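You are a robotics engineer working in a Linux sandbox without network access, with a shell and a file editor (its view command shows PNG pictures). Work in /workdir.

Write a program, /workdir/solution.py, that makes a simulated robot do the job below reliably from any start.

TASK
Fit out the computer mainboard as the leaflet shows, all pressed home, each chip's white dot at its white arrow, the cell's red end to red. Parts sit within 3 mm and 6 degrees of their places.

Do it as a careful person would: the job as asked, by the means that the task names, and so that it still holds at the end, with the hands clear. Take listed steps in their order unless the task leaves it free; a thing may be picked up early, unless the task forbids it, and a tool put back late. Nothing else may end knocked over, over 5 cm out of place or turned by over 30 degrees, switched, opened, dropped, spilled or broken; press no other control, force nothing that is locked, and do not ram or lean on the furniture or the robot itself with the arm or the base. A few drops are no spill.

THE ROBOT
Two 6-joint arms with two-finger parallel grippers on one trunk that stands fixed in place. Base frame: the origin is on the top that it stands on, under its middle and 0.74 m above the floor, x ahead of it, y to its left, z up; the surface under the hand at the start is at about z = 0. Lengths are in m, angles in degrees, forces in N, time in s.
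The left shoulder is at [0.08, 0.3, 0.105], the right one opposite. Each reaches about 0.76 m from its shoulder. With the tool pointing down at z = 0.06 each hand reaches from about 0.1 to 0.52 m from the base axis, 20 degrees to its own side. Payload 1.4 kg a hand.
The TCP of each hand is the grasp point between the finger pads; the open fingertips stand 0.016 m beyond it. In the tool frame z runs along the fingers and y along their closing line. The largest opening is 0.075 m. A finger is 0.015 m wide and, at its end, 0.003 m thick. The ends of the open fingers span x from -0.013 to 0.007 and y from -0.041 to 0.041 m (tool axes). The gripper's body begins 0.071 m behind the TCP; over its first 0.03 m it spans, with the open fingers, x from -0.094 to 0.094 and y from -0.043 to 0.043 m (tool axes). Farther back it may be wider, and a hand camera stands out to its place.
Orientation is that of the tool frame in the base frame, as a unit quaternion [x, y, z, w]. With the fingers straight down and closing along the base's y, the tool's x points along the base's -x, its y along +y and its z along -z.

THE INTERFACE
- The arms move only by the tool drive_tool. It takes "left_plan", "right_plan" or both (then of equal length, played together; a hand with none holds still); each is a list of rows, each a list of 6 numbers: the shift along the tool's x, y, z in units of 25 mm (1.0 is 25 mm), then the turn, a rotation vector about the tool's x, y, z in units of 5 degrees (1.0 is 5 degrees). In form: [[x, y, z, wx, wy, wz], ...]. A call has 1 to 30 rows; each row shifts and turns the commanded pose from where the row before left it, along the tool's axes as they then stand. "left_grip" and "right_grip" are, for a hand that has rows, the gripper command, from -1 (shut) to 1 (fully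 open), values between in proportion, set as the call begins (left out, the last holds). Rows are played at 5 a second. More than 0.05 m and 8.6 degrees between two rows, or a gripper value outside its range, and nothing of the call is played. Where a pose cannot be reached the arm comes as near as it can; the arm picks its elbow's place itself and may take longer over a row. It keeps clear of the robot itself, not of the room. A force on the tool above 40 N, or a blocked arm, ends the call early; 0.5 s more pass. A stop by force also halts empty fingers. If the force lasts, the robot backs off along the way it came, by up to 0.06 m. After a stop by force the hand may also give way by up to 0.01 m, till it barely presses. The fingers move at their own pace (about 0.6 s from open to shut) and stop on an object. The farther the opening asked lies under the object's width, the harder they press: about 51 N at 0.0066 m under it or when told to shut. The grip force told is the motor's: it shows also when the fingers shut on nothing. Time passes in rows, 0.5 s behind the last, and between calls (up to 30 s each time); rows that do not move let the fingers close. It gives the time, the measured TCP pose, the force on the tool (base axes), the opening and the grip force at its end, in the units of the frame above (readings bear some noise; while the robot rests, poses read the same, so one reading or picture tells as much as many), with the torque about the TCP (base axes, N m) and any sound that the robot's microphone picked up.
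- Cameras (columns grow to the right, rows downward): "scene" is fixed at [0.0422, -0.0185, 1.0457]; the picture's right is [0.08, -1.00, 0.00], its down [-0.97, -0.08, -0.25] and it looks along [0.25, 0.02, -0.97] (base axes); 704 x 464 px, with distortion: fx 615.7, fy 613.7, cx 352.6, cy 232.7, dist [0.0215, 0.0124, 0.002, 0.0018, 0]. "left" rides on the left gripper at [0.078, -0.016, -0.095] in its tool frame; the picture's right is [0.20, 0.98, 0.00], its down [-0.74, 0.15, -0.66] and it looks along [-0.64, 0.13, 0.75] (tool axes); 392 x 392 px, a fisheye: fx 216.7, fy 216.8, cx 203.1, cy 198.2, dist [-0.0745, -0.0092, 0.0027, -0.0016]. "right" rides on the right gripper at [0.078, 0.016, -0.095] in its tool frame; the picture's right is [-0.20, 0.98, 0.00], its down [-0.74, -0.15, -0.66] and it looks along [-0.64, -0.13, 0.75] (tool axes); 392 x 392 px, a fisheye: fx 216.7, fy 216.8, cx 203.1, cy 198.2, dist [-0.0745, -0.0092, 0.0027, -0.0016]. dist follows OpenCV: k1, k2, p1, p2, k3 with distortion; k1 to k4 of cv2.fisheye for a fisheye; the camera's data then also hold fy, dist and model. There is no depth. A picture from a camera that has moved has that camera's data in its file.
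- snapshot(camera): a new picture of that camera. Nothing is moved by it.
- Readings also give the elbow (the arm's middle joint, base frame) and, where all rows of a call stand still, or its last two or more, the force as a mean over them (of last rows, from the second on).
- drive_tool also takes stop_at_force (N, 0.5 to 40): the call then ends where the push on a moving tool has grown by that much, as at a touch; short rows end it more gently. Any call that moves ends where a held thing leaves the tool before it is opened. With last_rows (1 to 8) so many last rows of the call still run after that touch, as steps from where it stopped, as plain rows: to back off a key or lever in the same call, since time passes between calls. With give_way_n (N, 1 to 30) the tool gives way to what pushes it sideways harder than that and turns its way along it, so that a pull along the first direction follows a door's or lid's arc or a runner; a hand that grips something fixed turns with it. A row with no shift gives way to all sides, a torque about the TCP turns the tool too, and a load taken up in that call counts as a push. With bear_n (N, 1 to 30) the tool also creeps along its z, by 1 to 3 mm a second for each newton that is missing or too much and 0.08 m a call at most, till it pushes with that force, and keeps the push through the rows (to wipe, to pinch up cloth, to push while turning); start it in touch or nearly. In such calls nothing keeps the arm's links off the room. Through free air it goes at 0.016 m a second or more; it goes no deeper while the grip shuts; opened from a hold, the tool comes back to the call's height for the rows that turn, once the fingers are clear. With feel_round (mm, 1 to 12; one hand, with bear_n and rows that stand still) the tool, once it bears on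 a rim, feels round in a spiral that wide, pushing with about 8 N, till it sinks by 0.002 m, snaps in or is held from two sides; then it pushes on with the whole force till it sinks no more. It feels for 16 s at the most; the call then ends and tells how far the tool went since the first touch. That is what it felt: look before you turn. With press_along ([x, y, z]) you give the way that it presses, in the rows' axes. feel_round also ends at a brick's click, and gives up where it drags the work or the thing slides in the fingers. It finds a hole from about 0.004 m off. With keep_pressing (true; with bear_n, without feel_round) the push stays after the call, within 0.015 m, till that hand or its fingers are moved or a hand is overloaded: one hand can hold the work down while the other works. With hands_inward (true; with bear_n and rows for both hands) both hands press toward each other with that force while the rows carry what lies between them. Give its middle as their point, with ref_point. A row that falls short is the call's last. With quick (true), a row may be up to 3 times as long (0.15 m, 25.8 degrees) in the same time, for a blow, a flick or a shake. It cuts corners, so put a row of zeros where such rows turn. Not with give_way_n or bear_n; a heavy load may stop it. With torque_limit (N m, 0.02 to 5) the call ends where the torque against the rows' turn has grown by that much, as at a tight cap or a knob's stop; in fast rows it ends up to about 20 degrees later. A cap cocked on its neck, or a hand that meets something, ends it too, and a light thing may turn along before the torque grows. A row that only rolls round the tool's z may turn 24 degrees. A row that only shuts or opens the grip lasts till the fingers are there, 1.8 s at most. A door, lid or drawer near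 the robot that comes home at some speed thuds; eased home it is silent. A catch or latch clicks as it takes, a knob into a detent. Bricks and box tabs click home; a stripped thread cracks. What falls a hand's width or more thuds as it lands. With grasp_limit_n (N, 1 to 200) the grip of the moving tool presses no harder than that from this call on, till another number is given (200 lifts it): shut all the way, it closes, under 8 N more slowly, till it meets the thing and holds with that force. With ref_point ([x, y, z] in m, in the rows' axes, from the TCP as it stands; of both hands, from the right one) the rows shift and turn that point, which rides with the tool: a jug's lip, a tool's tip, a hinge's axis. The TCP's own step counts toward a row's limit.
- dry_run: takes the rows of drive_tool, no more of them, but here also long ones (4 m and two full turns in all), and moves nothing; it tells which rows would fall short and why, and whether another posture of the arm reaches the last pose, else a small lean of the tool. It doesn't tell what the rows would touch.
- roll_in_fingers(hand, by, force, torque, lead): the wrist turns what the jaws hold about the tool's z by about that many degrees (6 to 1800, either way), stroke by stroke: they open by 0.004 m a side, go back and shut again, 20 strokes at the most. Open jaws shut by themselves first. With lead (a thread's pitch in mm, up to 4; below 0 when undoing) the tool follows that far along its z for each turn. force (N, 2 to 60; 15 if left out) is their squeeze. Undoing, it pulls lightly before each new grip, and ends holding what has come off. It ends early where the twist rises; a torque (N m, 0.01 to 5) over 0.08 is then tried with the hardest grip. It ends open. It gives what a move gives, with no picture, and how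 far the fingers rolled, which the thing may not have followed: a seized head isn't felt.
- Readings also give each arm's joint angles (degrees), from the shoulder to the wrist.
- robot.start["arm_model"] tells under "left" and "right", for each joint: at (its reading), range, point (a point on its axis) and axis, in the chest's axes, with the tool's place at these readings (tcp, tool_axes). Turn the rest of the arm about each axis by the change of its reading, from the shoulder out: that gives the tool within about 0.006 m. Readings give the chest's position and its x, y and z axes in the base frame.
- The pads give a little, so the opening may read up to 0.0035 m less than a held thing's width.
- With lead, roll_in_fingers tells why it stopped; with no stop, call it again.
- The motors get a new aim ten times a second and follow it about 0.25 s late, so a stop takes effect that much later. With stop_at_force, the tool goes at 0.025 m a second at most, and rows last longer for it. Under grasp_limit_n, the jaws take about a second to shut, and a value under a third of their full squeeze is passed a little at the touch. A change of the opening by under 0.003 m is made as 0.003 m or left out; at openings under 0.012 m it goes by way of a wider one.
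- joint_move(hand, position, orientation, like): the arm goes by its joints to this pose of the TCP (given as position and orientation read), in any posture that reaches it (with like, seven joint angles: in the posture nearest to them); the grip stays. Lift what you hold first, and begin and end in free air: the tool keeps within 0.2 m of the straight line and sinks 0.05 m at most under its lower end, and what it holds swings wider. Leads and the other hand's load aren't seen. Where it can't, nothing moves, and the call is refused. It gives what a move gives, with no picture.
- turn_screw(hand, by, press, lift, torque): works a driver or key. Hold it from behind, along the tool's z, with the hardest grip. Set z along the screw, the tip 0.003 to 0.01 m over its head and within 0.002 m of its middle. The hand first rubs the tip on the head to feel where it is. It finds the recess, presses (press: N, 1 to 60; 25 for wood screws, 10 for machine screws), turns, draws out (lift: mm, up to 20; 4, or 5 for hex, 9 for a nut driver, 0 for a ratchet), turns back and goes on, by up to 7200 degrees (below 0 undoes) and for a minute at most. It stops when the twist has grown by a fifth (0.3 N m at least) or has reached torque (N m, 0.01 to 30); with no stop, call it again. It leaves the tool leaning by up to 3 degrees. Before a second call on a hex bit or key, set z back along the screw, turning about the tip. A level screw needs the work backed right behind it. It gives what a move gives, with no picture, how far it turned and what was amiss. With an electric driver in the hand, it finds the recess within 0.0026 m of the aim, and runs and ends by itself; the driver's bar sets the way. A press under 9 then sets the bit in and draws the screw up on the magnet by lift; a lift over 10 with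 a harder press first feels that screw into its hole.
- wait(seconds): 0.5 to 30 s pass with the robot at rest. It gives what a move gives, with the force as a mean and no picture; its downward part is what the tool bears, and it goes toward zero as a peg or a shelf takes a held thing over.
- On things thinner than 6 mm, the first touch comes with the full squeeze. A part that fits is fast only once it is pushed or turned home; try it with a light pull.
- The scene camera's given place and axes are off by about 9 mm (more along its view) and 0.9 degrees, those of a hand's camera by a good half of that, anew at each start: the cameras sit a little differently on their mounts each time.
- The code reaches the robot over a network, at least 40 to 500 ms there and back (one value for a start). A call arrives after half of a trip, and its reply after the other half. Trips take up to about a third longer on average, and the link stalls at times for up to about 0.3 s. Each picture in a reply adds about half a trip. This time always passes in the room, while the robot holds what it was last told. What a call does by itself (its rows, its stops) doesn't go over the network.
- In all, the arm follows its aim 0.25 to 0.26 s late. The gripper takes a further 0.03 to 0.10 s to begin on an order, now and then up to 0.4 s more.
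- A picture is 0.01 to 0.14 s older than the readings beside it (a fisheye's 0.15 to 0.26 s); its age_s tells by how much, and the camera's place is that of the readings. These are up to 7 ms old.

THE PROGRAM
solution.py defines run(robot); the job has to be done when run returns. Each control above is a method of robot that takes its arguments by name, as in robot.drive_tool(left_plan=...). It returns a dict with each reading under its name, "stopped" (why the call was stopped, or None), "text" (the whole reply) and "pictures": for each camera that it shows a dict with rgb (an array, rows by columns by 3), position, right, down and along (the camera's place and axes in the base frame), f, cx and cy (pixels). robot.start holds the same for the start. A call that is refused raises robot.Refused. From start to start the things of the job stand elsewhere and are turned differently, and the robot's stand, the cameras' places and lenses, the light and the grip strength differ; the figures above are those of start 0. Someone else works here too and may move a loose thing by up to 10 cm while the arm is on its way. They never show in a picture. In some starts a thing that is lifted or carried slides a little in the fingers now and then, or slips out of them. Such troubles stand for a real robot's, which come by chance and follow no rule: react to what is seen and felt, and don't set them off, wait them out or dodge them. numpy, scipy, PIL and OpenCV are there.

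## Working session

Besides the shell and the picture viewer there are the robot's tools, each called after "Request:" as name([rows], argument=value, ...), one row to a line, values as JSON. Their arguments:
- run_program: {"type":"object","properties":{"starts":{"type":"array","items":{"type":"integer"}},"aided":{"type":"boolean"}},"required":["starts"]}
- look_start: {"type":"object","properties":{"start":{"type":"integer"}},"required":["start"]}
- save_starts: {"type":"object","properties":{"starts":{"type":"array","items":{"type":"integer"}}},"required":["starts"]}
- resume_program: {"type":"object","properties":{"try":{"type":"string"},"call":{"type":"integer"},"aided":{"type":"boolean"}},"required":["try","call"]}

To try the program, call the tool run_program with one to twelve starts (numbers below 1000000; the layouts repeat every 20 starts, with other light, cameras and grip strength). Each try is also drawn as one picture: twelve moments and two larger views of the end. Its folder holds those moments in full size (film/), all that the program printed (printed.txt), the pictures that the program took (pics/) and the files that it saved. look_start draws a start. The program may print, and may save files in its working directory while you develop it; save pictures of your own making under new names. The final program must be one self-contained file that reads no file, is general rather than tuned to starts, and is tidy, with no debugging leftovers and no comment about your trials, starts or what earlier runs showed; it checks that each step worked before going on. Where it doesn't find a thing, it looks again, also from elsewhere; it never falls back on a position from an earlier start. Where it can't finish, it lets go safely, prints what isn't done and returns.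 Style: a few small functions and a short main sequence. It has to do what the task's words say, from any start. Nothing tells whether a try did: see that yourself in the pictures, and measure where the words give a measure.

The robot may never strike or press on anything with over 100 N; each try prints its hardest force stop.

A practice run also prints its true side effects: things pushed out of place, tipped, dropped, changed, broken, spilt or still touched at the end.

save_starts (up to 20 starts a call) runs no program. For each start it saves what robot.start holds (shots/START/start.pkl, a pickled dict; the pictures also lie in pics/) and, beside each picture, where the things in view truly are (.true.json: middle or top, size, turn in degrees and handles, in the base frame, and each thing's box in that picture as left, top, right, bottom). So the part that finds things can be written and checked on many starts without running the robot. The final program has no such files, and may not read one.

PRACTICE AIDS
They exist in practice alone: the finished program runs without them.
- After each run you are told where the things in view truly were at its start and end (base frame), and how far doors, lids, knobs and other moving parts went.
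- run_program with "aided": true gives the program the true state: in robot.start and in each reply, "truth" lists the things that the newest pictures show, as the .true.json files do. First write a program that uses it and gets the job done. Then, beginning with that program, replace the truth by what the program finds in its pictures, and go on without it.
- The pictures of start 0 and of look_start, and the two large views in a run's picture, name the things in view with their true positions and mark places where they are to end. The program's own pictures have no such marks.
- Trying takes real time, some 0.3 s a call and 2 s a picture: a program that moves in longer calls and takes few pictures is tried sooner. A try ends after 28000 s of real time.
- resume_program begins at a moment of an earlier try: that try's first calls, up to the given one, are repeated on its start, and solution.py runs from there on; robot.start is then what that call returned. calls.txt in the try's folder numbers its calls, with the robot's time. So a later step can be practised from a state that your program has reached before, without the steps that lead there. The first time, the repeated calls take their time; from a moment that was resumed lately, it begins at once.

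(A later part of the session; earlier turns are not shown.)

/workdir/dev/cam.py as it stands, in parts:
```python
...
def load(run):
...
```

```bash
cd /workdir; cat src/b_model.py; cat src/c_vision.py
```

```text
# ---------------------------------------------------------------- what the things look like

GREEN, BLACK, WHITE, CREAM, RED = (40, 105, 60), (42, 42, 45), (215, 215, 215), (175, 170, 150), (175, 48, 42)
MAT, TABLE, WOOD, PINK, HAND = (120, 148, 175), (25, 110, 100), (170, 135, 85), (200, 130, 160), (60, 62, 62)
PURPLE, GREY, GOLD, BLUE, VAGUE = (105, 65, 135), (105, 105, 112), (175, 145, 55), (50, 80, 175), (np.nan,) * 3
MAT_TOP, BOARD_TOP = 14.0, 27.6

# name: socket's x and y, half length, half width, colour, mark in the middle
CHIPS = {'processor': (48, 108, 25.9, 6.8, PURPLE, GOLD), 'video chip': (48, 30, 25.9, 6.8, WHITE, GOLD),
         'clock crystal': (48, -30, 9.2, 5.1, METAL, None), 'system chip': (0, 116, 18.3, 6.8, GREY, RED),
         'letters chip': (0, 56, 18.3, 6.8, GREY, BLUE), 'sound chip': (0, -4, 18.3, 6.8, BLACK, None),
         'right port chip': (-48, 30, 25.9, 6.8, BLACK, None), 'left port chip': (-48, 108, 25.9, 6.8, BLACK, None)}
MEMORY_SLOTS = (0, -22, -44, -66)


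def around(middle, half):
    return middle - half, middle + half


def cradle(x, y, foot, inner, outer, half, floor, top, colour):
    """A U-shaped rest across y."""
    return [box(around(x, inner), around(y, half), (foot, floor), colour)] + [
        box((x + s * inner, x + s * outer), around(y, half), (foot, top), colour) for s in (-1, 1)]


def board_shape():
    z = BOARD_TOP
    solids = [box(85.5, 153.6, (15, z - 1.7), CREAM, 0), box(84.5, 153, (z - 1.6, z), GREEN, 0),
              box((40.9, 67.5), (-140.5, -98.1), (z, z + 5), BLACK)]
    for x, y, length, width, _, _ in CHIPS.values():
        solids.append(box(around(x, width + 3.7), around(y, length + 1.7), (z, z + 4.2), BLACK, 2.5))
        solids.append(Solid([(x + a, y + length + b, h) for a, b in ((0, 2.9), (5.6, 7.5), (-5.6, 7.5))
                             for h in (z, z + 0.02)], WHITE))
    solids += [box(around(x, 3.7), around(-95, 47.8), (z, z + 6), WHITE, 3) for x in MEMORY_SLOTS]
    for s in (-1, 1):
        solids += [box((s * 85.5, s * 88.7), 156.9, (MAT_TOP, z + 6.3), CREAM, 4),
                   box(88.7, (s * 153.6, s * 156.9), (MAT_TOP, z + 6.3), CREAM, 4),
                   box(around(-50, 6), around(-23 + s * 12.5, 2.9), (z, z + 6.9), METAL),
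                   box(around(52.1, 7.1), around(-68.1 + s * 14.5, 1.2), (z, z + 12.5), BLACK if s > 0 else RED)]
        solids += cradle(52.1, -68.1 + s * 8, z, 7.4, 10, 2.6, z + 3.3, z + 8.5, BLACK)
    return solids


def bench_shape():
    """The table and the mat with its fixed blocks, racks and rests."""
    z = MAT_TOP
    solids = [box(900, 900, (-9, 0), TABLE, 0), box(149.1, 369.6, (z - 0.05, z), MAT, 4),
              box(149.09, 369.59, (0, z - 0.05), WOOD, 4),
              box((53.2, 66.7), (-336.4, -305), (z, 21.1), PINK), box((45.2, 53.2), (-336.4, -329.2), (z, 21.1), PINK)]
    for s in (-1, 1):
        solids += [box((s * 89.5, s * 100.5), 17.9, (z, 25.3), WOOD, 3), box(17.9, (s * 157.5, s * 168.5), (z, 25.3), WOOD, 3)]
        solids += cradle(114.7, -235.5 + s * 9.3, z, 7.3, 9.5, 2, 19.7, 26.2, WOOD)
        solids += cradle(118.3, -320.9 + s * 12.6, z, 3.3, 6.2, 2.6, 23.8, 25.8, WOOD)
        solids += [box((x + k, x + 5.2 * k), around(-255.7 + s * 28.4, 5.8), (z, 18.7), WOOD)
                   for x in (-1, -40.1, -79.2, -118.2) for k in (-1, 1)]
    for y, lengths in ((232.3, (21.6, 14, 21.6, 14)), (320.3, (4.8, 21.6, 14, 21.6))):
        solids += [box(around(x, 6.2 if length > 5 else 4.5), around(y, length), (z, 24.2), PINK)
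                   for x, length in zip((-110, -40, 30, 100), lengths)]
    return solids


def chip_shape(length, width, colour, mark):
    """Origin in the middle of the top, the dot toward +y."""
    solids = [box(width, length, (-4.5, 0), colour, 1.5), disc(0, length - 4.9, (0, 0.03), 1.7, WHITE, 1)]
    solids += [box((s * (width - 0.3), s * (width + 1.1)), length - 0.8, (-8, -2), VAGUE, 0) for s in (-1, 1)]
    if mark:
        solids.append(box(5.5, 8.1, (0, 0.05), mark, 1) if mark == GOLD else disc(0, 0, (0, 0.05), 4.3, mark, 1))
    return solids


def memory_shape():
    """Origin in the middle of the top edge, the chips toward -x."""
    return [box(0.6, 44.7, (-21, 0), GREEN)] + [box((-3.1, -0.6), around(y, 9), (-12.3, -2.2), BLACK) for y in (-27, 0, 27)]


def cell_shape():
    return [rod((-5.6, 12), 7.3, BLUE), rod((-12, -5.6), 7.3, RED)]


def fuse_shape():
    return [rod((-10, 10), 2.7, WHITE)] + [rod((s * 10, s * 16), 3.1, METAL) for s in (-1, 1)]


def finger_shape(side):
    """A finger in the tool's axes, with its pad at y = 0."""
    def section(z, back, front, thick):
        return [(x, side * y, z) for x in (back, front) for y in (0.2, 0.2 + thick)]
    tip, knee, root = section(16, -6, 6.7, 2.8), section(-14, -28.5, 8.4, 6.7), section(-45, -49, 9.2, 18.7)
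    return [Solid(tip + knee, HAND, 1), Solid(knee + root, HAND, 0), Solid(root + section(-62, -90, 10, 28), HAND, 0)]


FINGERS = {side: finger_shape(side) for side in (-1, 1)}
PALM = [box((-94, 14), 52, (-100, -62), HAND, 0)]


def hand_at(T, opening):
    return [Thing(FINGERS[side], T @ pose(y=side * opening / 2)) for side in (-1, 1)] + [Thing(PALM, T)]


# ---------------------------------------------------------------- pictures

class View:
    """A hand camera's picture, taken from the pose T past the hand's own parts."""

    def __init__(self, picture, T, hand):
        self.rgb, self.T, self.hand = picture['rgb'].astype(np.float32), T, hand
        self.focal, self.centre = np.array([picture['f'], picture['fy']]), np.array([picture['cx'], picture['cy']])
        self.bend = np.r_[picture['dist'][3::-1], 1]

    def pixels(self, local):
        """Where points, given in the camera's axes, show in the picture."""
        off_axis = np.hypot(local[..., 0], local[..., 1]) + 1e-9
        angle = np.minimum(np.arctan2(off_axis, local[..., 2]), 1.4)
        return local[..., :2] * (angle * np.polyval(self.bend, angle ** 2) / off_axis)[..., None] * self.focal + self.centre

    def project(self, points):
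        return self.pixels(carry(inv(self.T), points))

    def rays(self, pixels):
        flat = (pixels - self.centre) / self.focal
        radius, angles = norm(flat, axis=-1, keepdims=True) + 1e-9, np.linspace(0, 1.4, 500)
        angle = np.interp(radius, angles * np.polyval(self.bend, angles ** 2), angles)
        return np.concatenate([flat * np.sin(angle) / radius, np.cos(angle)], -1) @ self.T[:3, :3].T

    def shows(self, pixels):
        return ((norm((pixels - self.centre) / self.focal, axis=-1) < 0.93)
                & (pixels > 6).all(-1) & (pixels < np.array(self.rgb.shape[1::-1]) - 7).all(-1))


def sample(image, pixels, how=cv2.INTER_LINEAR):
    return cv2.remap(image, pixels.astype(np.float32), None, how)


def outline(view, targets, scene):
    """The targets' edge points that should show in the view: places, pixels, normals and colour steps."""
    points = np.vstack([carry(t.T, t.samples[:, :3]) for t in targets])
    along = np.vstack([t.samples[:, 3:] @ t.T[:3, :3].T for t in targets])
    own = np.vstack([t.colours for t in targets])
    pixels = view.project(points)
    tangent = view.project(points + 0.1 * along) - pixels
    keep = view.shows(pixels) & (norm(tangent, axis=1) > 0.04)
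    points, own, pixels, tangent = points[keep], own[keep], pixels[keep], tangent[keep]
    normal = tangent[:, ::-1] * [-1, 1] / norm(tangent, axis=1, keepdims=True)
    beside = pixels[:, None] + normal[:, None] * np.array([-1.6, -0.25, 0.25, 1.6])[:, None]
    depth, colour = cast(scene + view.hand, view.T[:3, 3], view.rays(beside).reshape(-1, 3))
    depth, colour = depth.reshape(-1, 4) - norm(points - view.T[:3, 3], axis=1)[:, None], colour.reshape(-1, 4, 3)
    change = colour[:, 2] - colour[:, 1]
    contrast = norm(change, axis=1)
    mine = ((colour[:, 1:3] == own[:, None]).all(2) & (abs(depth[:, 1:3]) < 3)).any(1) & (depth[:, 1:3].min(1) > -3)
    keep = mine & (contrast > 35) & (norm(colour[:, [0, 3]] - colour[:, [1, 2]], axis=2).max(1) < 0.3 * contrast)
    return points[keep], pixels[keep], normal[keep], change[keep]


def agreement(gradient, change, penalty):
    """How much of a colour gradient goes the way of the expected colour step."""
    along = (gradient * change).sum(-1) / norm(change, axis=-1)
    return along - penalty * np.sqrt(np.maximum((gradient ** 2).sum(-1) - along ** 2, 0))


def measure(view, pixels, normal, change, reach):
    """How far along its normal each edge really lies, and how clearly it shows."""
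    offsets = np.arange(-reach - 2.5, reach + 2.6, 0.5)
    line = pixels[:, None] + normal[:, None] * offsets[:, None]
    profile = np.mean([sample(view.rgb, line + k * normal[:, None, ::-1] * [1, -1], cv2.INTER_CUBIC) for k in (-1, 0, 1)], 0)
    taps = np.arange(-4, 5)[None] * 0.5
    kernel = taps * np.exp(-taps ** 2)
    kernel /= (kernel * taps).sum()
    offsets, change = offsets[4:-4], change[:, None]
    clear = agreement(cv2.filter2D(profile, -1, kernel)[:, 4:-4], change, 0.7)
    steep = agreement(cv2.filter2D(np.maximum(profile / 255, 0) ** 2.2, -1, kernel)[:, 4:-4], change, 0)
    peak = (steep[:, 1:-1] >= steep[:, :-2]) & (steep[:, 1:-1] > steep[:, 2:])
    worth = np.minimum(clear, 0.15 * norm(change, axis=2) + 0.2 * clear) * np.exp(-0.5 * (offsets / reach) ** 2)
    worth = np.where(peak, worth[:, 1:-1], -1)
    i, j = np.arange(len(worth)), worth.argmax(1) + 1
    a, b, c = steep[i, j - 1], steep[i, j], steep[i, j + 1]
    return offsets[j] + 0.25 * (a - c) / np.minimum(a - 2 * b + c, -1e-9), np.where(worth.max(1) > 0, clear[i, j], 0)


def evolve(score, trials, spread, rounds):
    """The best of the trial steps after some rounds of crossing and shaking the best ones."""
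    rng = np.random.default_rng(0)
    for k in range(rounds):
        best = trials[np.argsort(-score(trials, k))[:40]]
        a, b, c = (best[rng.integers(0, n, 700)] for n in (10, 40, 40))
        trials = np.vstack([best, a + 0.5 * (b - c) + rng.multivariate_normal(np.zeros(6), spread, 700) * 0.1 * 0.8 ** k])
    return best[0]


def rough_step(views, targets, scene, pivot, spread):
    """The step about the pivot, within the spread, that lays the targets' outline on the pictures' edges."""
    rng = np.random.default_rng(0)
    outlines = [outline(view, targets, scene) for view in views]
    blurs = (5, 4, 3, 2.5, 2, 1.5, 1.2)

    def score(trials, k):
        total = -0.02 * (trials @ inv(spread) * trials).sum(1)
        for view, (points, _, normal, change) in zip(views, outlines):
            i = rng.permutation(len(points))[:300]
            if len(i):
                pixels = view.pixels(carry(inv(view.T) @ pivot @ poses(trials) @ inv(pivot), points[i]))
                soft = cv2.GaussianBlur(view.rgb, (0, 0), blurs[k])
                gradient = (sample(soft, pixels + normal[i]) - sample(soft, pixels - normal[i])) * blurs[k] / 2
                total += np.clip(agreement(gradient, change[i], 0.5), 0, 12).mean(1)
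        return total

    return evolve(score, rng.multivariate_normal(np.zeros(6), spread, 3000), spread, len(blurs))


def align(views, targets, scene, pivot, spread, rough=False):
    """Fit the targets to the edges in the views, by one step about the pivot with the given covariance.

    Gives the step, its remaining covariance, and the share and number of the edge points that then fit.
    """
    before = [t.T for t in targets]
    total = rough_step(views, targets, scene, pivot, spread) if rough else np.zeros(6)
    left, fits = spread, np.zeros(0, bool)
    for reach in (4, 3, 2, 2):
        moved = pivot @ poses(total)
        for target, T in zip(targets, before):
            target.T = moved @ inv(pivot) @ T
        rows = []
        for view in views:
            points, pixels, normal, change = outline(view, targets, scene)
            if len(points):
                shifted = view.project(carry(pivot @ poses(total + 0.01 * np.eye(6)) @ inv(moved), points))
                rows.append(np.c_[((shifted - pixels) * normal).sum(2).T / 0.01,
                                  np.transpose(measure(view, pixels, normal, change, reach))])
        if not rows:
            break
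        slopes, off, clear = np.vstack(rows)[:, :6], *np.vstack(rows)[:, 6:].T
        more = np.zeros(6)
        for width in reach * np.array([1, 0.5, 0.3, 0.2]):
            weight = np.clip(clear / 12, 0, 1) ** 2 / (1 + ((off - slopes @ more) / width) ** 2) ** 2
            left = inv(slopes.T @ (slopes * weight[:, None]) + inv(spread))
            more = left @ (slopes.T @ (weight * off) - inv(spread) @ total)
        total, fits = total + more, (abs(off - slopes @ more) < 0.7) & (clear > 3)
    for target, T in zip(targets, before):
        target.T = T
    return total, left, fits.sum() / max(len(fits), 1), fits.sum()


def spread_of(*sigmas):
    return np.diag(np.square(sigmas, dtype=float))
```

```bash
cd /workdir; cat src/d_arm.py; cat dev/rec.py; cat dev/lib.py
```

```text
# ---------------------------------------------------------------- arms

def upright(x, y, z, yaw, lean=0):
    """The tool pointing down, turned by yaw and leaning about its closing line."""
    return pose(x, y, z, rz=yaw) @ pose(ry=180 + lean)


def pose_from(place, turn):
    T = np.eye(4)
    T[:3, :3], T[:3, 3] = turn.as_matrix(), np.multiply(place, 1000)
    return T


class Arm:
    """An arm whose joint offsets, wrist error, stand and base-joint play are learnt from each picture."""

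    JITTER = spread_of(0.5, 0.5, 0.5, 0.2, 0.2, 0.2)

    def __init__(self, robot, side, scene):
        self.robot, self.side, self.scene = robot, side, scene
        model, chest = robot.start['arm_model'][side], robot.start['chest position']
        self.used = np.flatnonzero(np.any(model['axis'], axis=1))
        self.zero, self.limits, axes, points = (np.array(model[k], float)[self.used] for k in ('at', 'range', 'axis', 'point'))
        self.axes, self.points = axes / norm(axes, axis=1, keepdims=True), (points + chest) * 1000
        self.tool = pose_from(np.add(model['tcp'], chest), Rotation.from_matrix(np.transpose(model['tool_axes'])))
        self.stand, self.errors, self.local = np.eye(4), np.r_[np.zeros(18), -0.12], np.eye(4)
        self.doubt = spread_of(*[1.5] * 6, 2, 2, 2, 0.4, 0.4, 0.4, 8, 8, 3, 0.5, 0.5, 1, 0.04)
        self.joints, self.play, self.views, self.load = self.zero, 0, [], []
        self.note(robot.start)
        self.aim = self.read
        self.mount = inv(self.read) @ self.camera(robot.start['pictures'][side])

    @staticmethod
    def camera(picture):
        return pose_from(picture['position'], Rotation.from_matrix(np.transpose([picture[k] for k in ('right', 'down', 'along')])))

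    def chain(self, joints):
        """The tool's pose as the motors tell it, and its Jacobian in the tool's axes."""
        links = poses(np.c_[np.zeros((6, 3)), self.axes * (joints - self.zero)[:, None]])
        links[:, :3, 3] = self.points - np.einsum('nij,nj->ni', links[:, :3, :3], self.points)
        for i in range(1, 6):
            links[i] = links[i - 1] @ links[i]
        T = links[5] @ self.tool
        axes = np.einsum('nij,nj->ni', links[:, :3, :3], self.axes)
        levers = T[:3, 3] - np.einsum('nij,nj->ni', links[:, :3, :3], self.points) - links[:, :3, 3]
        return T, np.c_[np.radians(np.cross(axes, levers)) @ T[:3, :3], axes @ T[:3, :3]].T

    def solve(self, T, joints):
        """Joint angles for a pose as the motors tell it, or None."""
        for _ in range(25):
            reached, jacobian = self.chain(joints)
            miss = step(reached, T)
            if abs(miss).max() < 0.005:
                return np.r_[joints[:5], (joints[5] + 180) % 360 - 180]
            change = np.linalg.solve(jacobian.T @ jacobian + 1e-4 * np.eye(6), jacobian.T @ miss)
            joints = joints + change * min(1, 40 / abs(change).max())
        return None

    def slack(self, errors):
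        return errors[:6] + np.r_[errors[18] * self.play, np.zeros(5)]

    def model(self, errors):
        return poses(errors[12:18]) @ self.stand @ self.chain(self.joints + self.slack(errors))[0] @ poses(errors[6:12])

    def joints_for(self, T, margin=1.0):
        """The readings at which the tool truly has the pose T, or None where that is out of reach."""
        told = inv(poses(self.errors[12:18]) @ self.stand) @ T @ inv(poses(self.errors[6:12]) @ self.local)
        swing = np.degrees(np.arctan2(*(told[1::-1, 3] - self.points[0, 1::-1])))
        roll = (swing - np.degrees(np.arctan2(-told[0, 1], told[1, 1])) + 180) % 360 - 180
        joints = self.solve(told, np.array([swing, 25, 78, 77, 90, roll]))
        if joints is not None:
            joints = joints - self.slack(self.errors)
        return joints if self.allows(joints, margin) else None

    def note(self, reply):
        """Take in a reply's readings."""
        self.reply, side = reply, self.side
        self.read = pose_from(reply[side + '_position'], Rotation.from_quat(reply[side + '_orientation']))
        joints = self.solve(self.read, np.array(reply[side + '_joint angles'])[self.used])
        self.play, self.joints = np.clip(self.play + (joints[0] - self.joints[0]) / 0.15, -1, 1), joints
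        self.opening = reply[side + '_opening'] * 1000
        self.force = np.array(reply.get(side + '_mean force', reply[side + '_ft_force']))
        self.T = self.model(self.errors) @ self.local

    def allows(self, joints, margin=0.0):
        return joints is not None and (joints > self.limits[:, 0] + margin).all() and (joints < self.limits[:, 1] - margin).all()

    def path(self, aim, pace):
        """Poses from the commanded one toward `aim`: on a straight line if the arm can follow that, else by its joints."""
        first, last = (self.joints if q is None else q for q in (self.solve(T, self.joints) for T in (self.aim, aim)))
        whole = step(self.aim, aim)
        turn = max(norm(whole[3:]), abs(last - first)[5])
        n = int(np.ceil(max(norm(whole[:3]) / pace, turn / 6.5, 0.1)))
        shares = np.arange(n) / n
        between = [first + share * (last - first) for share in shares]
        bent = [self.aim] + [self.chain(joints)[0] for joints in between[1:]]
        straight = [T.copy() if turn > 20 else self.aim @ poses(share * whole) for T, share in zip(bent, shares)]
        for T, share in zip(straight, shares):
            T[:3, 3] = self.aim[:3, 3] + share * (aim[:3, 3] - self.aim[:3, 3])
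        if turn > 20 and not all(self.allows(self.solve(T, joints)) for T, joints in zip(straight[1:], between[1:])):
            return bent
        return straight

    def drive(self, aim, opening=None, pace=30, rest=2, **options):
        """Move the commanded pose straight to `aim`; tells whether it got there without a stop."""
        path = self.path(aim, pace)
        path += [aim] * (1 + rest)
        rows = [(step(A, B) / [25, 25, 25, 5, 5, 5]).round(6).tolist() for A, B in zip(path, path[1:])]
        if opening is not None:
            options[self.side + '_grip'] = float(np.clip(opening / 37.5 - 1, -1, 1))
        for i in range(0, len(rows), 30):
            self.note(self.robot.drive_tool(**{self.side + '_plan': rows[i:i + 30]}, **options))
            if self.reply['stopped'] or 'out of reach' in self.reply['text'] or 'bear_n' in options:
                self.aim = self.read
                return False
        self.aim = aim
        return True

    def go(self, T, **options):
        joints = self.joints_for(T, 0)
        if joints is None:
            raise Trouble('out of reach')
        if norm(self.aim[:3, 3] - self.read[:3, 3]) > 8 and norm(self.force) < 5:
            self.aim = self.read
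        return self.drive(self.chain(joints)[0], **options)

    def shift(self, by, **options):
        """Move the command by so many mm along the board's axes."""
        return self.drive(self.aim @ pose(*np.dot(by, self.T[:3, :3])), **options)

    def settle(self, T, within=(0.4, 0.4, 0.7), tries=6):
        """Work the tool to the pose T against the joints' friction."""
        for _ in range(tries):
            if (abs(T[:3, 3] - self.T[:3, 3]) < within).all() and norm(step(self.T, T)[3:]) < 0.7:
                return True
            self.drive(self.aim @ inv(self.T) @ T, rest=1)
        return False

    def snap(self):
        picture = self.robot.snapshot(camera=self.side)['pictures'][self.side]
        return View(picture, self.T @ self.mount, hand_at(self.T, self.opening))

    def put(self, view, T):
        view.T = T @ self.mount
        view.hand = hand_at(T, self.opening) + [Thing(part.solids, T @ held) for part, held in self.load]

    def look(self, view=None):
        """Take a picture, and learn from the known things in it where the hand truly is."""
        view, guess = view or self.snap(), self.model(self.errors)
        slopes = np.transpose([step(guess, self.model(self.errors + 0.01 * e)) for e in np.eye(19)]) / 0.01
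        spread = slopes @ self.doubt @ slopes.T + self.JITTER
        known = [thing for thing in self.scene if thing.T is not None]
        self.put(view, guess)
        off, left, view.fit, view.count = align([view], known, known, guess, spread, np.trace(spread) > 6)
        if view.fit > 0.4:
            gain = self.doubt @ slopes.T @ inv(spread)
            self.errors = self.errors - gain @ off
            self.doubt = self.doubt - gain @ (spread - left) @ gain.T
            self.T = guess @ inv(poses(off))
            self.local = inv(self.model(self.errors)) @ self.T
        self.put(view, self.T)
        self.views.append(view)
        return view

    def fit_fingers(self, views):
        """Set the camera's place on the hand by where the fingers show."""
        known = [thing for thing in self.scene if thing.T is not None]
        offs = []
        for view in views:
            hand, view.hand = view.hand, []
            off, _, fit, _ = align([view], hand[:2], known + hand, hand[2].T, spread_of(4, 4, 4, 0.1, 0.1, 0.1), True)
            offs.append(off)
            print('fingers', off.round(2), round(fit, 2))
            view.hand = hand
        self.mount = inv(poses(np.median(offs, 0))) @ self.mount


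import pickle, time
np.set_printoptions(precision=2, suppress=True, linewidth=180)
LOG=[]
class Rec:
    def __init__(s,robot): s.robot=robot; s.start=robot.start; s.Refused=robot.Refused
    def __getattr__(s,name):
        def call(**kw):
            r=getattr(s.robot,name)(**kw); LOG.append((name,kw,r)); return r
        return call
def dump(**extra):
    pickle.dump((LOG,extra),open('log.pkl','wb'))
def packed(views):
    return [dict(rgb=v.rgb.astype(np.uint8),T=v.T,tool=v.hand[2].T,open=2*norm(v.hand[1].T[:3,3]-v.hand[2].T[:3,3]),fit=getattr(v,'fit',0),count=getattr(v,'count',0),tag=getattr(v,'tag',''),f=v.focal,c=v.centre,bend=v.bend) for v in views]
def extra_text(r):
    return ' | '.join(l for l in r['text'].split('\n') if not l.startswith(('time','left_','right_','chest','left joints','right joints')))
import sys,pickle,json,glob,copy,time
def _load(*names):
    for n in names: exec(compile(open('/workdir/src/%s.py'%n).read(),n,'exec'),globals())
_load('a_geom','c_vision')
np.set_printoptions(precision=2,suppress=True,linewidth=180)
def cam_pose(p):
    T=np.eye(4); T[:3,:3]=Rotation.from_matrix(np.array([p['right'],p['down'],p['along']]).T).as_matrix(); T[:3,3]=np.array(p['position'])*1000; return T
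def tool_pose(r,side):
    T=np.eye(4); T[:3,:3]=Rotation.from_quat(r[side+'_orientation']).as_matrix(); T[:3,3]=np.array(r[side+'_position'])*1000; return T
def show(view,gamma=0.7): return (255*(np.clip(view.rgb[...,::-1],0,255)/255.)**gamma).astype(np.uint8)
def draw(view,targets,scene,sc=3,crop=None,gamma=0.7):
    im=cv2.resize(show(view,gamma),None,fx=sc,fy=sc,interpolation=cv2.INTER_CUBIC)
    P,uv,n,dc=outline(view,targets,scene)
    if len(P):
        d,s=measure(view,uv,n,dc,2)
        for a,e,q in zip(uv,d,s): cv2.circle(im,tuple(int(z) for z in ((a+0.5)*sc-0.5).round()),1,(0,255,255) if abs(e)<0.7 and q>3 else (0,0,255),-1)
    if crop: x,y,w,h=crop; im=im[int(y*sc):int((y+h)*sc),int(x*sc):int((x+w)*sc)]
    return im
def sheet(rows):
    n=max(len(r) for r in rows); return np.vstack([np.hstack(r+[np.zeros_like(rows[0][0])]*(n-len(r))) for r in rows])
def grid(ims,n): return sheet([ims[i:i+n] for i in range(0,len(ims),n)])
def zoom(v,P,half,n=300,gamma=0.7,up=(0,0,1),things=(),label=None):
    P=np.array(P,float); t=v.T[:3,3]; d=P-t; L=norm(d); d/=L
    r=np.cross(d,up)
    if norm(r)<0.2: r=np.cross(d,[1,0,0])
    r/=norm(r); w=np.cross(d,r)
    g=np.linspace(-half,half,n); W=P+g[None,:,None]*r+g[:,None,None]*w
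    im=sample(show(v,gamma),v.project(W.reshape(-1,3)).reshape(n,n,2),cv2.INTER_LANCZOS4)
    for th in things:
        Q=carry(th.T,th.samples[:,:3])-t; ray=Q/norm(Q,axis=1)[:,None]; vis=cast(list(things)+v.hand,t,ray)[0]>norm(Q,axis=1)-1
        s=L/(Q@d); x=(Q@r*s+half)/(2*half)*(n-1); y=(Q@w*s+half)/(2*half)*(n-1)
        for a,b,k in zip(x[vis],y[vis],s[vis]):
            if k>0 and 0<=a<n-2 and 0<=b<n-2: im[int(round(b)):int(round(b))+2,int(round(a)):int(round(a))+2]=(255,0,255)
    cv2.putText(im,label or '%.0f %.0f %.0f'%tuple(t-P),(2,12),0,.4,(0,255,255),1)
    return im
def best_views(B,P,k,minang=14):
    c=[]; P=np.array(P,float)
    for v in B:
        uv=v.project(P[None]); Q=P-v.T[:3,3]
        if not v.shows(uv)[0] or norm(uv-v.centre)>175: continue
        if (cast(v.hand,v.T[:3,3],v.rays(uv+np.array([[0,0],[12,0],[-12,0],[0,12],[0,-12]])))[0]<norm(Q)).any(): continue
        c.append((norm(Q)*getattr(v,'dull',1),v))
    c.sort(key=lambda a:a[0]); out=[]
    for _,v in c:
        d=v.T[:3,3]-P; d/=norm(d)
        if all(d@e<np.cos(np.radians(minang)) for e,_ in out): out.append((d,v))
    return [v for _,v in out[:k]]
def shapefit(groups,build,p,free,reaches=(4,3,3,2,2,2,2,2),prior=3.0):
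    """groups: dicts(views, scene, pivot, spread, X); build(p,view,g)->targets (Things) before the group's motion X."""
    for reach in reaches:
        H=np.eye(len(free))/prior**2; b=np.zeros(len(free)); keep=[]; res=[]
        for g in groups:
            g.setdefault('x',np.zeros(6)); JP=[];JC=[];D=[];S=[]
            for v in g['views']:
                X=g['pivot']@poses(g['x'])@inv(g['pivot'])
                tg=build(p,v,g)
                for t in tg: t.T=X@t.T
                P,uv,n,dc=outline(v,tg,g['scene']+tg)
                if len(P)<3: continue
                d,s=measure(v,uv,n,dc,reach)
                allP=np.vstack([carry(t.T,t.samples[:,:3]) for t in tg])
                from scipy.spatial import cKDTree
                idx=cKDTree(allP).query(P)[1]
                if '_W' not in p or p['_W'][0]!=(id(g),id(v),reach,str(p.get('_it'))):pass
                Wt=[]
                for t in tg:
                    for so in t.solids: Wt.append(edge_weights(so))
                cols=[]
                for k in free:
                    q=dict(p); q[k]+=0.01; t2=build(q,v,g); j=0; out=[]
                    for t in t2:
                        for so in t.solids: out.append(carry(X@t.T,Wt[j]@so.corners)); j+=1
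                    cols.append(((v.project(np.vstack(out)[idx])-uv)*n).sum(1)/0.01)
                JP.append(np.array(cols).T); D.append(d); S.append(s)
                JC.append(((v.project(carry(g['pivot']@poses(g['x']+0.01*np.eye(6))@inv(g['pivot'])@inv(X),P))-uv)*n).sum(2).T/0.01)
            if not D: continue
            Jp,Jc,d,s=np.vstack(JP),np.vstack(JC),np.concatenate(D),np.concatenate(S)
            w=np.clip(s/12,0,1)**2/(1+(d/(0.25*reach))**2)**2; res.append(abs(d)[s>3])
            Pi=inv(g['spread']); A=inv(Jc.T@(Jc*w[:,None])+Pi); Cc=Jc.T@(Jp*w[:,None]); bc=Jc.T@(w*d)-Pi@g['x']
            H+=Jp.T@(Jp*w[:,None])-Cc.T@A@Cc; b+=Jp.T@(w*d)-Cc.T@A@bc; keep.append((g,A,Cc,bc))
        x=np.linalg.solve(H,b)
        for k,dx in zip(free,x): p[k]+=dx
        for g,A,Cc,bc in keep: g['x']=g['x']+A@(bc-Cc@x)
    res=np.concatenate(res); sd=np.sqrt(np.diag(inv(H)))*0.5
    print('median %.3f n %d'%(np.median(res),len(res))); print(', '.join('%s=%.2f%s'%(k,p[k],'(%.1f)'%e if e>0.15 else '') for k,e in zip(free,sd)))
def edge_weights(so):
    if not hasattr(so,'_W'):
        W=np.zeros((len(so.samples),len(so.corners)))
        for r,s in zip(W,so.samples):
            rel=so.corners-s[:3]; t=rel@s[3:]; on=np.flatnonzero(norm(rel-t[:,None]*s[3:],axis=1)<1e-4)
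            i,j=on[t[on].argmin()],on[t[on].argmax()]; r[i]=t[j]/(t[j]-t[i]); r[j]=1-r[i]
        so._W=W
    return so._W
_load('b_model','d_arm')
def unpack(d):
    v=View.__new__(View); v.rgb=d['rgb'].astype(np.float32); v.T=d['T']; v.focal,v.centre,v.bend=d['f'],d['c'],d['bend']; v.hand=hand_at(d['tool'],d['open']); v.open=d['open']; v.tool=d['tool']; v.tag=d['tag']; v.fit=d['fit']; v.count=d['count']; return v
def load_views(run):
    LOG,ex=pickle.load(open('/workdir/runs/%s/log.pkl'%run,'rb'))
    return {k:[unpack(d) for d in ex[k]] for k in ('left','right')}
def all_views():
    out=[]
    for run in ('003_start0','004_start14','004_start18','005_start14'):
        for side,ds in pickle.load(open('/workdir/tmp/%s.pkl'%run,'rb')).items():
            last=[]
            for d in ds:
                v=unpack(d); v.run=run; v.side=side; v.start=int(run.split('start')[1]); v.dull=1 if (v.start,side) in ((0,'left'),(14,'right'),(18,'right'),(18,'left')) else 1.2
                if any(abs(step(v.T,T)).max()<7 for T in last): continue
                last.append(v.T); out.append(v)
    return out
def truth(start):
    T=json.load(open('/workdir/shots/%d/pics/000_scene.true.json'%start))['things']
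    for c in ('left','right'): T+=json.load(open('/workdir/shots/%d/pics/000_%s.true.json'%(start,c)))['things']
    return T
def plot(series,w=420,h=300,xr=None,yr=None,label=''):
    """series: list of (x,y,colour)."""
    im=np.full((h,w,3),255,np.uint8); X=np.concatenate([s[0] for s in series]); Y=np.concatenate([s[1] for s in series])
    xr=xr or (X.min(),X.max()); yr=yr or (Y.min(),Y.max())
    fx=lambda x:int(30+(x-xr[0])/(xr[1]-xr[0])*(w-40)); fy=lambda y:int(h-20-(y-yr[0])/(yr[1]-yr[0])*(h-35))
    for r,f,hor in ((xr,fx,0),(yr,fy,1)):
        st=10**np.floor(np.log10((r[1]-r[0])/3)); st*= 5 if (r[1]-r[0])/st>20 else 2 if (r[1]-r[0])/st>9 else 1
        for t in np.arange(np.ceil(r[0]/st),r[1]/st+1e-9)*st:
            c=(120,120,120) if abs(t)<1e-9 else (225,225,225)
            if hor: cv2.line(im,(30,f(t)),(w,f(t)),c); cv2.putText(im,'%g'%round(t,4),(0,f(t)+4),0,.35,(0,0,0))
            else: cv2.line(im,(f(t),0),(f(t),h-20),c); cv2.putText(im,'%g'%round(t,4),(f(t)-8,h-6),0,.35,(0,0,0))
    for x,y,c in series:
        for a,b in zip(x,y):
            if xr[0]<=a<=xr[1] and yr[0]<=b<=yr[1]: cv2.circle(im,(fx(a),fy(b)),2,c,-1)
    cv2.putText(im,label,(35,12),0,.45,(0,0,200)); return im
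COL=[(200,0,0),(0,150,0),(0,0,220),(0,160,200),(180,0,180),(90,90,90),(200,160,0),(0,0,0)]
```

```bash
cd /workdir; cat dev/ex5.py; cat dev/fake.py; cat dev/fitloose.py; ls runs runs/007_start3 shots/0 shots/0/pics
```

```text
REST={'processor':(30,232,0),'video chip':(-40,320,0),'clock crystal':(-110,320,0),'system chip':(-40,232,0),'letters chip':(30,320,0),'sound chip':(100,232,0),'right port chip':(100,320,0),'left port chip':(-110,232,180)}
def run(robot):
    robot=Rec(robot); P={}
    def part(n,solids,T,home,grip,width,high):
        t=Thing(solids,T); t.home,t.grip,t.width,t.high=home,grip,width,high; P[n]=t
    for n,c in CHIPS.items(): part(n,chip_shape(*c[2:]),pose(REST[n][0],REST[n][1]+.3,28.8,rz=REST[n][2]),pose(c[0],c[1],37),(0,0,-3.6),16,4)
    for i in range(4): part('memory%d'%i,memory_shape(),pose(-1-39.08*i,-255.7,14,ry=-3.57)@pose(z=21),pose(-22*i,-95,50),(-1.25,0,-10),4,5)
    part('cell',cell_shape(),pose(114.7,-235.5,26.9),pose(52.1,-68.1,38.2),(0,0,-2),15,12)
    part('fuse',fuse_shape(),pose(118.3,-320.9,27.3),pose(-50,-23,35),(0,0,-3),6,7)
    scene=[Thing(board_shape(),pose()),Thing(bench_shape(),pose())]+list(P.values())
    known=lambda:[t for t in scene if t.T is not None]
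    L,R=Arm(robot,'left',scene),Arm(robot,'right',scene)
    tr={t['name']:np.array(t['centre'])*1000 for t in robot.start['truth']}
    kit=tr['processor chip']-[30,232,24] if 'processor chip' in tr else tr['computer mainboard']*[1,1,0]
    for A in (L,R): A.stand=pose(*-kit); A.note(robot.start)
    def say(A,tag,rel=''):
        print('%-8s n=%d t=%.0f'%(tag,len(LOG),A.reply['time']),rel if len(rel) else A.T[:3,3],'a-r',(A.aim-A.read)[:3,3],'F',A.force,'o %.1f'%A.opening,extra_text(A.reply))
    def look(A,tag=''):
        T=A.T; v=A.look(); v.tag=tag; print('  look',tag,step(T,A.T),'%.2f %d'%(v.fit,v.count)); return v
    def inhand(A,v,c,held):
        hand,v.hand=v.hand,v.hand[:3]; c.T=A.T@held
        off,_,fit,n=align([v],[c],known(),c.T,spread_of(.6,.7,.4,1,.3,.6)); c.T=None; v.hand=hand
        print('  in hand',off,'%.2f %d'%(fit,n)); return held@poses(off)
    def seat(v,c,tag):
        c.T=c.home; off,_,fit,n=align([v],[c],known(),c.T,spread_of(1,.3,2,2,2,2),True); print('  SEAT',tag,off,'%.2f %d'%(fit,n)); c.T=c.home@poses(off)
    def do(A,name,dx,dy,how):
        c=P[name]; yaw=-90 if A is L else 90; print('=====',name,dx,dy,how)
        for lean in (0,-8,-16,-24,-32):
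            G=pose(*c.grip)@upright(0,0,0,yaw,lean)@pose(z=-16.4)
            T0=pose(*c.T[:3,3])@G
            if all(A.joints_for(T,3) is not None for T in (T0,c.home@G,pose(z=35)@c.home@G)): break
        else: print('far'); return
        print('lean',lean)
        A.go(pose(z=45)@T0,opening=c.width+12); look(A)
        A.go(pose(z=14)@T0); v=look(A,'pre')
        off,_,fit,n=align([v],[c],known(),c.T,spread_of(1,1,.05,.05,.05,1)); print('  part',off,'%.2f %d'%(fit,n))
        A.settle(pose(z=4)@T0,(1,1,2),3); A.settle(T0,(.7,.7,.5)); A.drive(A.aim,opening=0,rest=4); say(A,'grip',step(T0,A.T)[:3])
        held=inv(A.T)@pose(*c.T[:3,3]); held[1,3]=inv(G)[1,3]; c.T=None; A.load=[(c,held)]
        A.shift((0,0,32)); v=look(A,'lifted'); inhand(A,v,c,held); say(A,'lifted')
        home=pose(dx,dy)@c.home
        A.go(pose(z=30)@home@inv(held)); A.go(pose(z=c.high+8)@home@inv(held)); v=look(A,'high'); inhand(A,v,c,held)
        A.settle(pose(z=c.high+3)@home@inv(held),(1,1,1.5),3); v=look(A,'over'); held=inhand(A,v,c,held)
        A.settle(pose(z=c.high+1.5)@home@inv(held),(.3,.4,1.5),8); rel=lambda:step(c.home,A.T@held); say(A,'over',rel())
        if how=='feel':
            A.drive(A.aim,rest=2,bear_n=25,feel_round=3,press_along=(-A.T[2,:3]).tolist()); say(A,'feel',rel())
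            A.drive(A.aim,rest=3); say(A,'rest',rel())
        elif how=='bear':
            A.drive(A.aim,rest=20,bear_n=25,press_along=(-A.T[2,:3]).tolist()); say(A,'bear',rel())
            A.drive(A.aim,rest=3); say(A,'rest',rel())
        else:
            A.shift((0,0,-c.high-5),pace=2); say(A,'down',rel())
            for k in (2,-4,6,-8,4): A.shift((k,0,0),pace=2); say(A,'wiggle',rel())
            for k in range(6):
                A.shift((0,0,-8),pace=3); say(A,'push',rel())
                if A.reply['stopped'] or 'heard' in A.reply['text'] or A.force[2]>30: break
            A.drive(A.read@pose(z=1),pace=8); say(A,'ease',rel())
        v=look(A,'in'); inhand(A,v,c,held); A.load=[]
        A.drive(A.aim,opening=c.width+9,rest=3); A.shift((0,0,25)); seat(look(A,'after'),c,'after'); say(A,'after')
        A.shift((0,0,15))
    try:
        for A,s in ((L,1),(R,-1)):
            A.go(upright(-10,s*230,100,0) if s>0 else upright(40,-230,100,0)); A.fit_fingers([A.snap()])
            for a in ((-20,s*110,110,0),(-40,s*90,90,-90*s),(-20,s*260,110,0)):
                A.go(upright(*a),opening=75); look(A)
        for a in (('system chip',0,0,'feel'),('processor',1.3,0,'feel'),('letters chip',0,0,'bear'),('video chip',-1.3,0,'own'),('right port chip',0,2,'feel'),('sound chip',0,0,'own'),('clock crystal',0,0,'feel')): do(L,*a)
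        L.go(upright(-20,280,130,0),opening=75)
        for nm in ('modulator can','heat sink'):
            if nm in tr:
                c=tr[nm]-kit
                for yaw,lean,dz in ((0,0,0),(45,0,0),(90,0,0),(-45,0,0),(-90,0,0),(-60,-25,-5),(0,-25,-5),(60,-25,-5),(120,-25,-5),(135,0,0)):
                    T=pose(c[0],c[1],62+dz)@upright(0,0,0,yaw,lean)@pose(-25)
                    if R.joints_for(T,5) is not None and R.go(T): look(R,nm)
                R.go(upright(-20,-260,110,0))
        for a in (('memory0',0,0,'feel'),('memory1',0,0,'own'),('memory2',1.2,0,'feel'),('memory3',0,0,'bear'),('fuse',0,0,'feel'),('cell',0,0,'feel')): do(R,*a)
        R.go(upright(-20,-280,130,0),opening=75)
    finally:
        dump(left=packed(L.views),right=packed(R.views))
# a stand-in robot that only checks that the program runs
import sys,pickle,numpy as np
from scipy.spatial.transform import Rotation
sys.path.insert(0,'/workdir'); import os; os.chdir('/workdir/tmp')
import solution as S
class Fake:
    class Refused(Exception): pass
    def __init__(s,n):
        import json; s.start=pickle.load(open('/workdir/shots/%d/start.pkl'%n,'rb')); s.start['truth']=sum([json.load(open('/workdir/shots/%d/pics/000_%s.true.json'%(n,c)))['things'] for c in ('scene','left','right')],[]); s.r=dict(s.start); s.arms={k:S.Arm(s,k,[]) for k in ('left','right')}; s.T={k:a.read for k,a in s.arms.items()}
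    def drive_tool(s,**kw):
        for k in s.T:
            for row in kw.get(k+'_plan',[]):
                assert np.linalg.norm(row[:3])<=2 and np.linalg.norm(row[3:])<=1.72,row
                s.T[k]=s.T[k]@S.poses(np.array(row)*[25,25,25,5,5,5]); a=s.arms[k]; q=a.solve(s.T[k],a.joints)
                if q is None or (q<a.limits[:,0]).any() or (q>a.limits[:,1]).any(): print('FAKE: row out of reach',s.T[k][:3,3],q,a.joints,np.round(row,2))
                if q is not None: a.joints=q
            s.r[k+'_position']=s.T[k][:3,3]/1000; s.r[k+'_orientation']=Rotation.from_matrix(s.T[k][:3,:3]).as_quat(); s.r[k+'_joint angles']=np.insert(s.arms[k].joints,2,0)
            if k+'_grip' in kw: s.r[k+'_opening']=0.0375*(kw[k+'_grip']+1)
        return dict(s.r,stopped=None,text='')
    def snapshot(s,camera): return s.start
S.align=lambda *a,**k:(np.zeros(6),a[4],0.0,0)
S.run(Fake(int(sys.argv[1])))
exec(open('/workdir/dev/lib.py').read())
YELLOW=(215,185,60); DARK=(75,75,75)
def mod(p):
    return [box(p['w'],p['l'],(-p['h'],0),METAL,1.2), box((p['lx0'],p['lx1']),(p['ly0'],p['ly1']),(0,0.05),YELLOW,1),
      box(around(p['bx'],0.7),(p['by0'],p['by1']),(-p['h']-p['bd'],-p['h']),GOLD,1),
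      Solid([(x,p['jy']+a,p['jz']+b) for a,b in ring(p['jr'],12) for x in (p['w'],p['jx'])],GOLD,1)]
p=dict(w=14,l=22,h=19,lx0=-9,lx1=9,ly0=-5,ly1=18.5,bx=-7.7,by0=-4,by1=17,bd=5,jy=-12,jz=-9.5,jr=4.3,jx=21.5)
groups=[];ims=[]
AV=all_views()
def add(V,b,T,sp,shape,zc):
    th=Thing(shape,T); piv=T@pose(z=zc); off,_,fit,n=align(V,[th],[b,th],piv,sp,True); T=piv@poses(off)@inv(piv)@T
    print(len(V),n,round(fit,2),off)
    if fit>0.35: groups.append(dict(views=V,scene=[b],pivot=T@pose(z=zc),spread=sp,T=T))
if sys.argv[1]=='m':
  for run,st in (('007_start3',3),('007_start7',7),('',14),('',18)):
    t=[t for t in truth(st) if t['name']=='modulator can'][0]
    c=np.array(t['centre'])*1000-[363,26,0]+([0,54,0] if st==7 else 0)
    b=Thing(bench_shape(),pose(0,54 if st==7 else 0))
    T=pose(*c,rz=t['yaw']+90)@(pose(ry=180) if st==3 else pose(ry=13))@pose(-4,0,12)
    if run:
        for v in [v for v in load_views(run)['right'] if v.tag=='modulator can']: add([v],b,T,spread_of(5,5,3,.4,.4,2),mod(p),-10)
    else: add(best_views([v for v in AV if v.start==st],c,8),b,T,spread_of(3,3,3,*([12,12] if st==14 else [1,1]),3),mod(p),-10)
  build=lambda p,v,g:[Thing(mod(p),g['T'])]
  shapefit(groups,build,p,[k for k in p if k not in('h',)],prior=1.0); shape=mod
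else:
  def hs(p):
    S=[box(p['w'],p['l'],(-p['h']-p['t'],-p['h']),METAL,1.2)]
    S+=[box(around(k*p['pitch'],p['f']),p['fl'],(-p['h'],0),METAL,1.2) for k in (-2,-1,0,1,2)]
    S+=[box(p['pitch']*2,p['fl']-2,(-p['h'],-1),DARK,0)]
    S+=[box(p['tw'],(s*p['ti'],s*p['l']),(-18,-p['h']-p['t']),METAL,1) for s in (-1,1)]
    return S
  p=dict(w=9.5,l=28.5,h=12,t=2,pitch=4.3,f=.7,fl=26,tw=6,ti=26.5)
  for run,st in (('007_start3',3),('007_start7',7),('',14),('',18)):
    t=[t for t in truth(st) if t['name']=='heat sink'][0]
    c=np.array(t['centre'])*1000-[363,26,0]+([0,4,0] if st==3 else 0)
    b=Thing(bench_shape(),pose(0,54 if st==7 else 0))
    T=pose(*c,rz=t['yaw']+90)@(pose(ry=int(sys.argv[2])) if st==7 else pose())@pose(0,0,9)
    if run:
        for v in [v for v in load_views(run)['right'] if v.tag=='heat sink']: add([v],b,T,spread_of(4,4,2,*([4,.4,2] if st==3 else [.5,.5,.5])),hs(p),-9)
    else: add(best_views([v for v in AV if v.start==st],c,8),b,T,spread_of(3,3,3,1,1,3),hs(p),-9)
  build=lambda p,v,g:[Thing(hs(p),g['T'])]
  shapefit(groups,build,p,[k for k in p if k not in('l',)],prior=.7); shape=hs
for g in groups:
  for v in g['views'][:3]:
    T=g['pivot']@poses(g['x'])@inv(g['pivot'])@g['T']; ims.append(zoom(v,(T@[0,0,-10,1])[:3],34,256,things=[Thing(shape(p),T)]))
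cv2.imwrite('/workdir/tmp/%s.png'%sys.argv[1],grid(ims[:20],5))
runs:
002_start1
003_start0
004_start14
004_start18
005_start14
006_start0
006_start14
007_start3
007_start7

runs/007_start3:
calls.txt
film
film.png
log.pkl
pics
printed.txt
solution.py

shots/0:
pics
start.pkl

shots/0/pics:
000_left.json
000_left.png
000_left.true.json
000_right.json
000_right.png
000_right.true.json
000_scene.json
000_scene.png
000_scene.true.json
```

```bash
cd /workdir; python - <<'E'
import json,pickle
T=json.load(open('shots/0/pics/000_scene.true.json'))
print(T.keys())
for t in T['things']: print({k:v for k,v in t.items() if k!='box'})
s=pickle.load(open('shots/0/start.pkl','rb'))
print(s.keys()); print(s['arm_model']['left'])
E
```

```text
dict_keys(['time_s', 'things'])
{'name': 'processor chip', 'centre': [0.393, 0.258, 0.024], 'size': [0.052, 0.016, 0.008], 'yaw': -90.0, 'tilt': 0, 'foot_top_z': [0.02, 0.028]}
{'name': 'video chip', 'centre': [0.323, 0.346, 0.024], 'size': [0.052, 0.016, 0.008], 'yaw': -90.0, 'tilt': 0, 'foot_top_z': [0.02, 0.028]}
{'name': 'clock crystal', 'centre': [0.253, 0.346, 0.024], 'size': [0.019, 0.012, 0.008], 'yaw': -90.0, 'tilt': 0, 'foot_top_z': [0.02, 0.028]}
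{'name': 'red-spot program chip', 'centre': [0.323, 0.258, 0.024], 'size': [0.037, 0.016, 0.008], 'yaw': -90.0, 'tilt': 0, 'foot_top_z': [0.02, 0.028]}
{'name': 'blue-spot program chip', 'centre': [0.393, 0.346, 0.024], 'size': [0.037, 0.016, 0.008], 'yaw': -90.0, 'tilt': 0, 'foot_top_z': [0.02, 0.028]}
{'name': 'sound chip', 'centre': [0.463, 0.258, 0.024], 'size': [0.037, 0.016, 0.008], 'yaw': -90.0, 'tilt': 0, 'foot_top_z': [0.02, 0.028]}
{'name': 'port chip', 'centre': [0.463, 0.346, 0.024], 'size': [0.052, 0.016, 0.008], 'yaw': -90.0, 'tilt': 0, 'foot_top_z': [0.02, 0.028]}
{'name': 'port chip', 'centre': [0.253, 0.258, 0.024], 'size': [0.052, 0.016, 0.008], 'yaw': 90.0, 'tilt': 0, 'foot_top_z': [0.02, 0.028]}
{'name': 'clock cell', 'centre': [0.477, -0.209, 0.027], 'size': [0.025, 0.014, 0.014], 'yaw': -90.0, 'tilt': 6, 'foot_top_z': [0.019, 0.035]}
{'name': 'ceramic fuse', 'centre': [0.482, -0.294, 0.026], 'size': [0.032, 0.006, 0.006], 'yaw': -90.0, 'tilt': 11, 'foot_top_z': [0.022, 0.03]}
{'name': 'modulator can', 'centre': [0.394, -0.345, 0.021], 'size': [0.044, 0.036, 0.024], 'yaw': -175.0, 'tilt': 21, 'foot_top_z': [0.003, 0.039]}
{'name': 'memory module', 'centre': [0.243, -0.229, 0.024], 'size': [0.089, 0.004, 0.021], 'yaw': -90.0, 'tilt': 3, 'foot_top_z': [0.014, 0.035]}
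{'name': 'memory module', 'centre': [0.282, -0.229, 0.024], 'size': [0.089, 0.004, 0.021], 'yaw': -90.0, 'tilt': 3, 'foot_top_z': [0.014, 0.035]}
{'name': 'memory module', 'centre': [0.321, -0.229, 0.024], 'size': [0.089, 0.004, 0.021], 'yaw': -90.0, 'tilt': 3, 'foot_top_z': [0.014, 0.035]}
{'name': 'memory module', 'centre': [0.36, -0.229, 0.024], 'size': [0.089, 0.004, 0.021], 'yaw': -90.0, 'tilt': 3, 'foot_top_z': [0.014, 0.035]}
{'name': 'heat sink', 'centre': [0.195, -0.231, 0.016], 'size': [0.057, 0.019, 0.018], 'yaw': -139.0, 'tilt': 15, 'foot_top_z': [0.0, 0.031]}
dict_keys(['stopped', 'text', 'time', 'left_position', 'left_orientation', 'left_ft_force', 'left_moment', 'left_opening', 'left_gripper_force', 'left_joint angles', 'left_elbow', 'right_position', 'right_orientation', 'right_ft_force', 'right_moment', 'right_opening', 'right_gripper_force', 'right_joint angles', 'right_elbow', 'chest position', 'chest axes', 'pictures', 'arm_model'])
{'at': [0.4, 25.82, 0.0, 76.4, 79.22, 89.78, 0.42], 'range': [[-148.0, 173.0], [-88.0, 118.0], [0.0, 0.0], [2.0, 175.0], [-88.0, 88.0], [2.0, 178.0], [-118.0, 118.0]], 'point': [[0.06, 0.3, -0.0409], [0.08, 0.2998, 0.0], [0.08, 0.2998, 0.0], [0.195, 0.299, 0.2377], [0.4471, 0.2973, 0.2444], [0.4847, 0.297, 0.1695], [0.4444, 0.2972, 0.1352]], 'axis': [[0.0, 0.0, -1.0], [0.007, 1.0, 0.0], [0.0, 0.0, 0.0], [0.007, 1.0, 0.0], [0.007, 1.0, 0.0], [0.9997, -0.007, -0.0252], [0.0252, 0.0037, 0.9997]], 'slides': [False, False, False, False, False, False, False], 'tcp': [0.3971, 0.2967, 0.0053], 'tool_axes': [[-0.9997, -0.0004, 0.0252], [-0.0005, 1.0, -0.0037], [-0.0252, -0.0037, -0.9997]]}
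```

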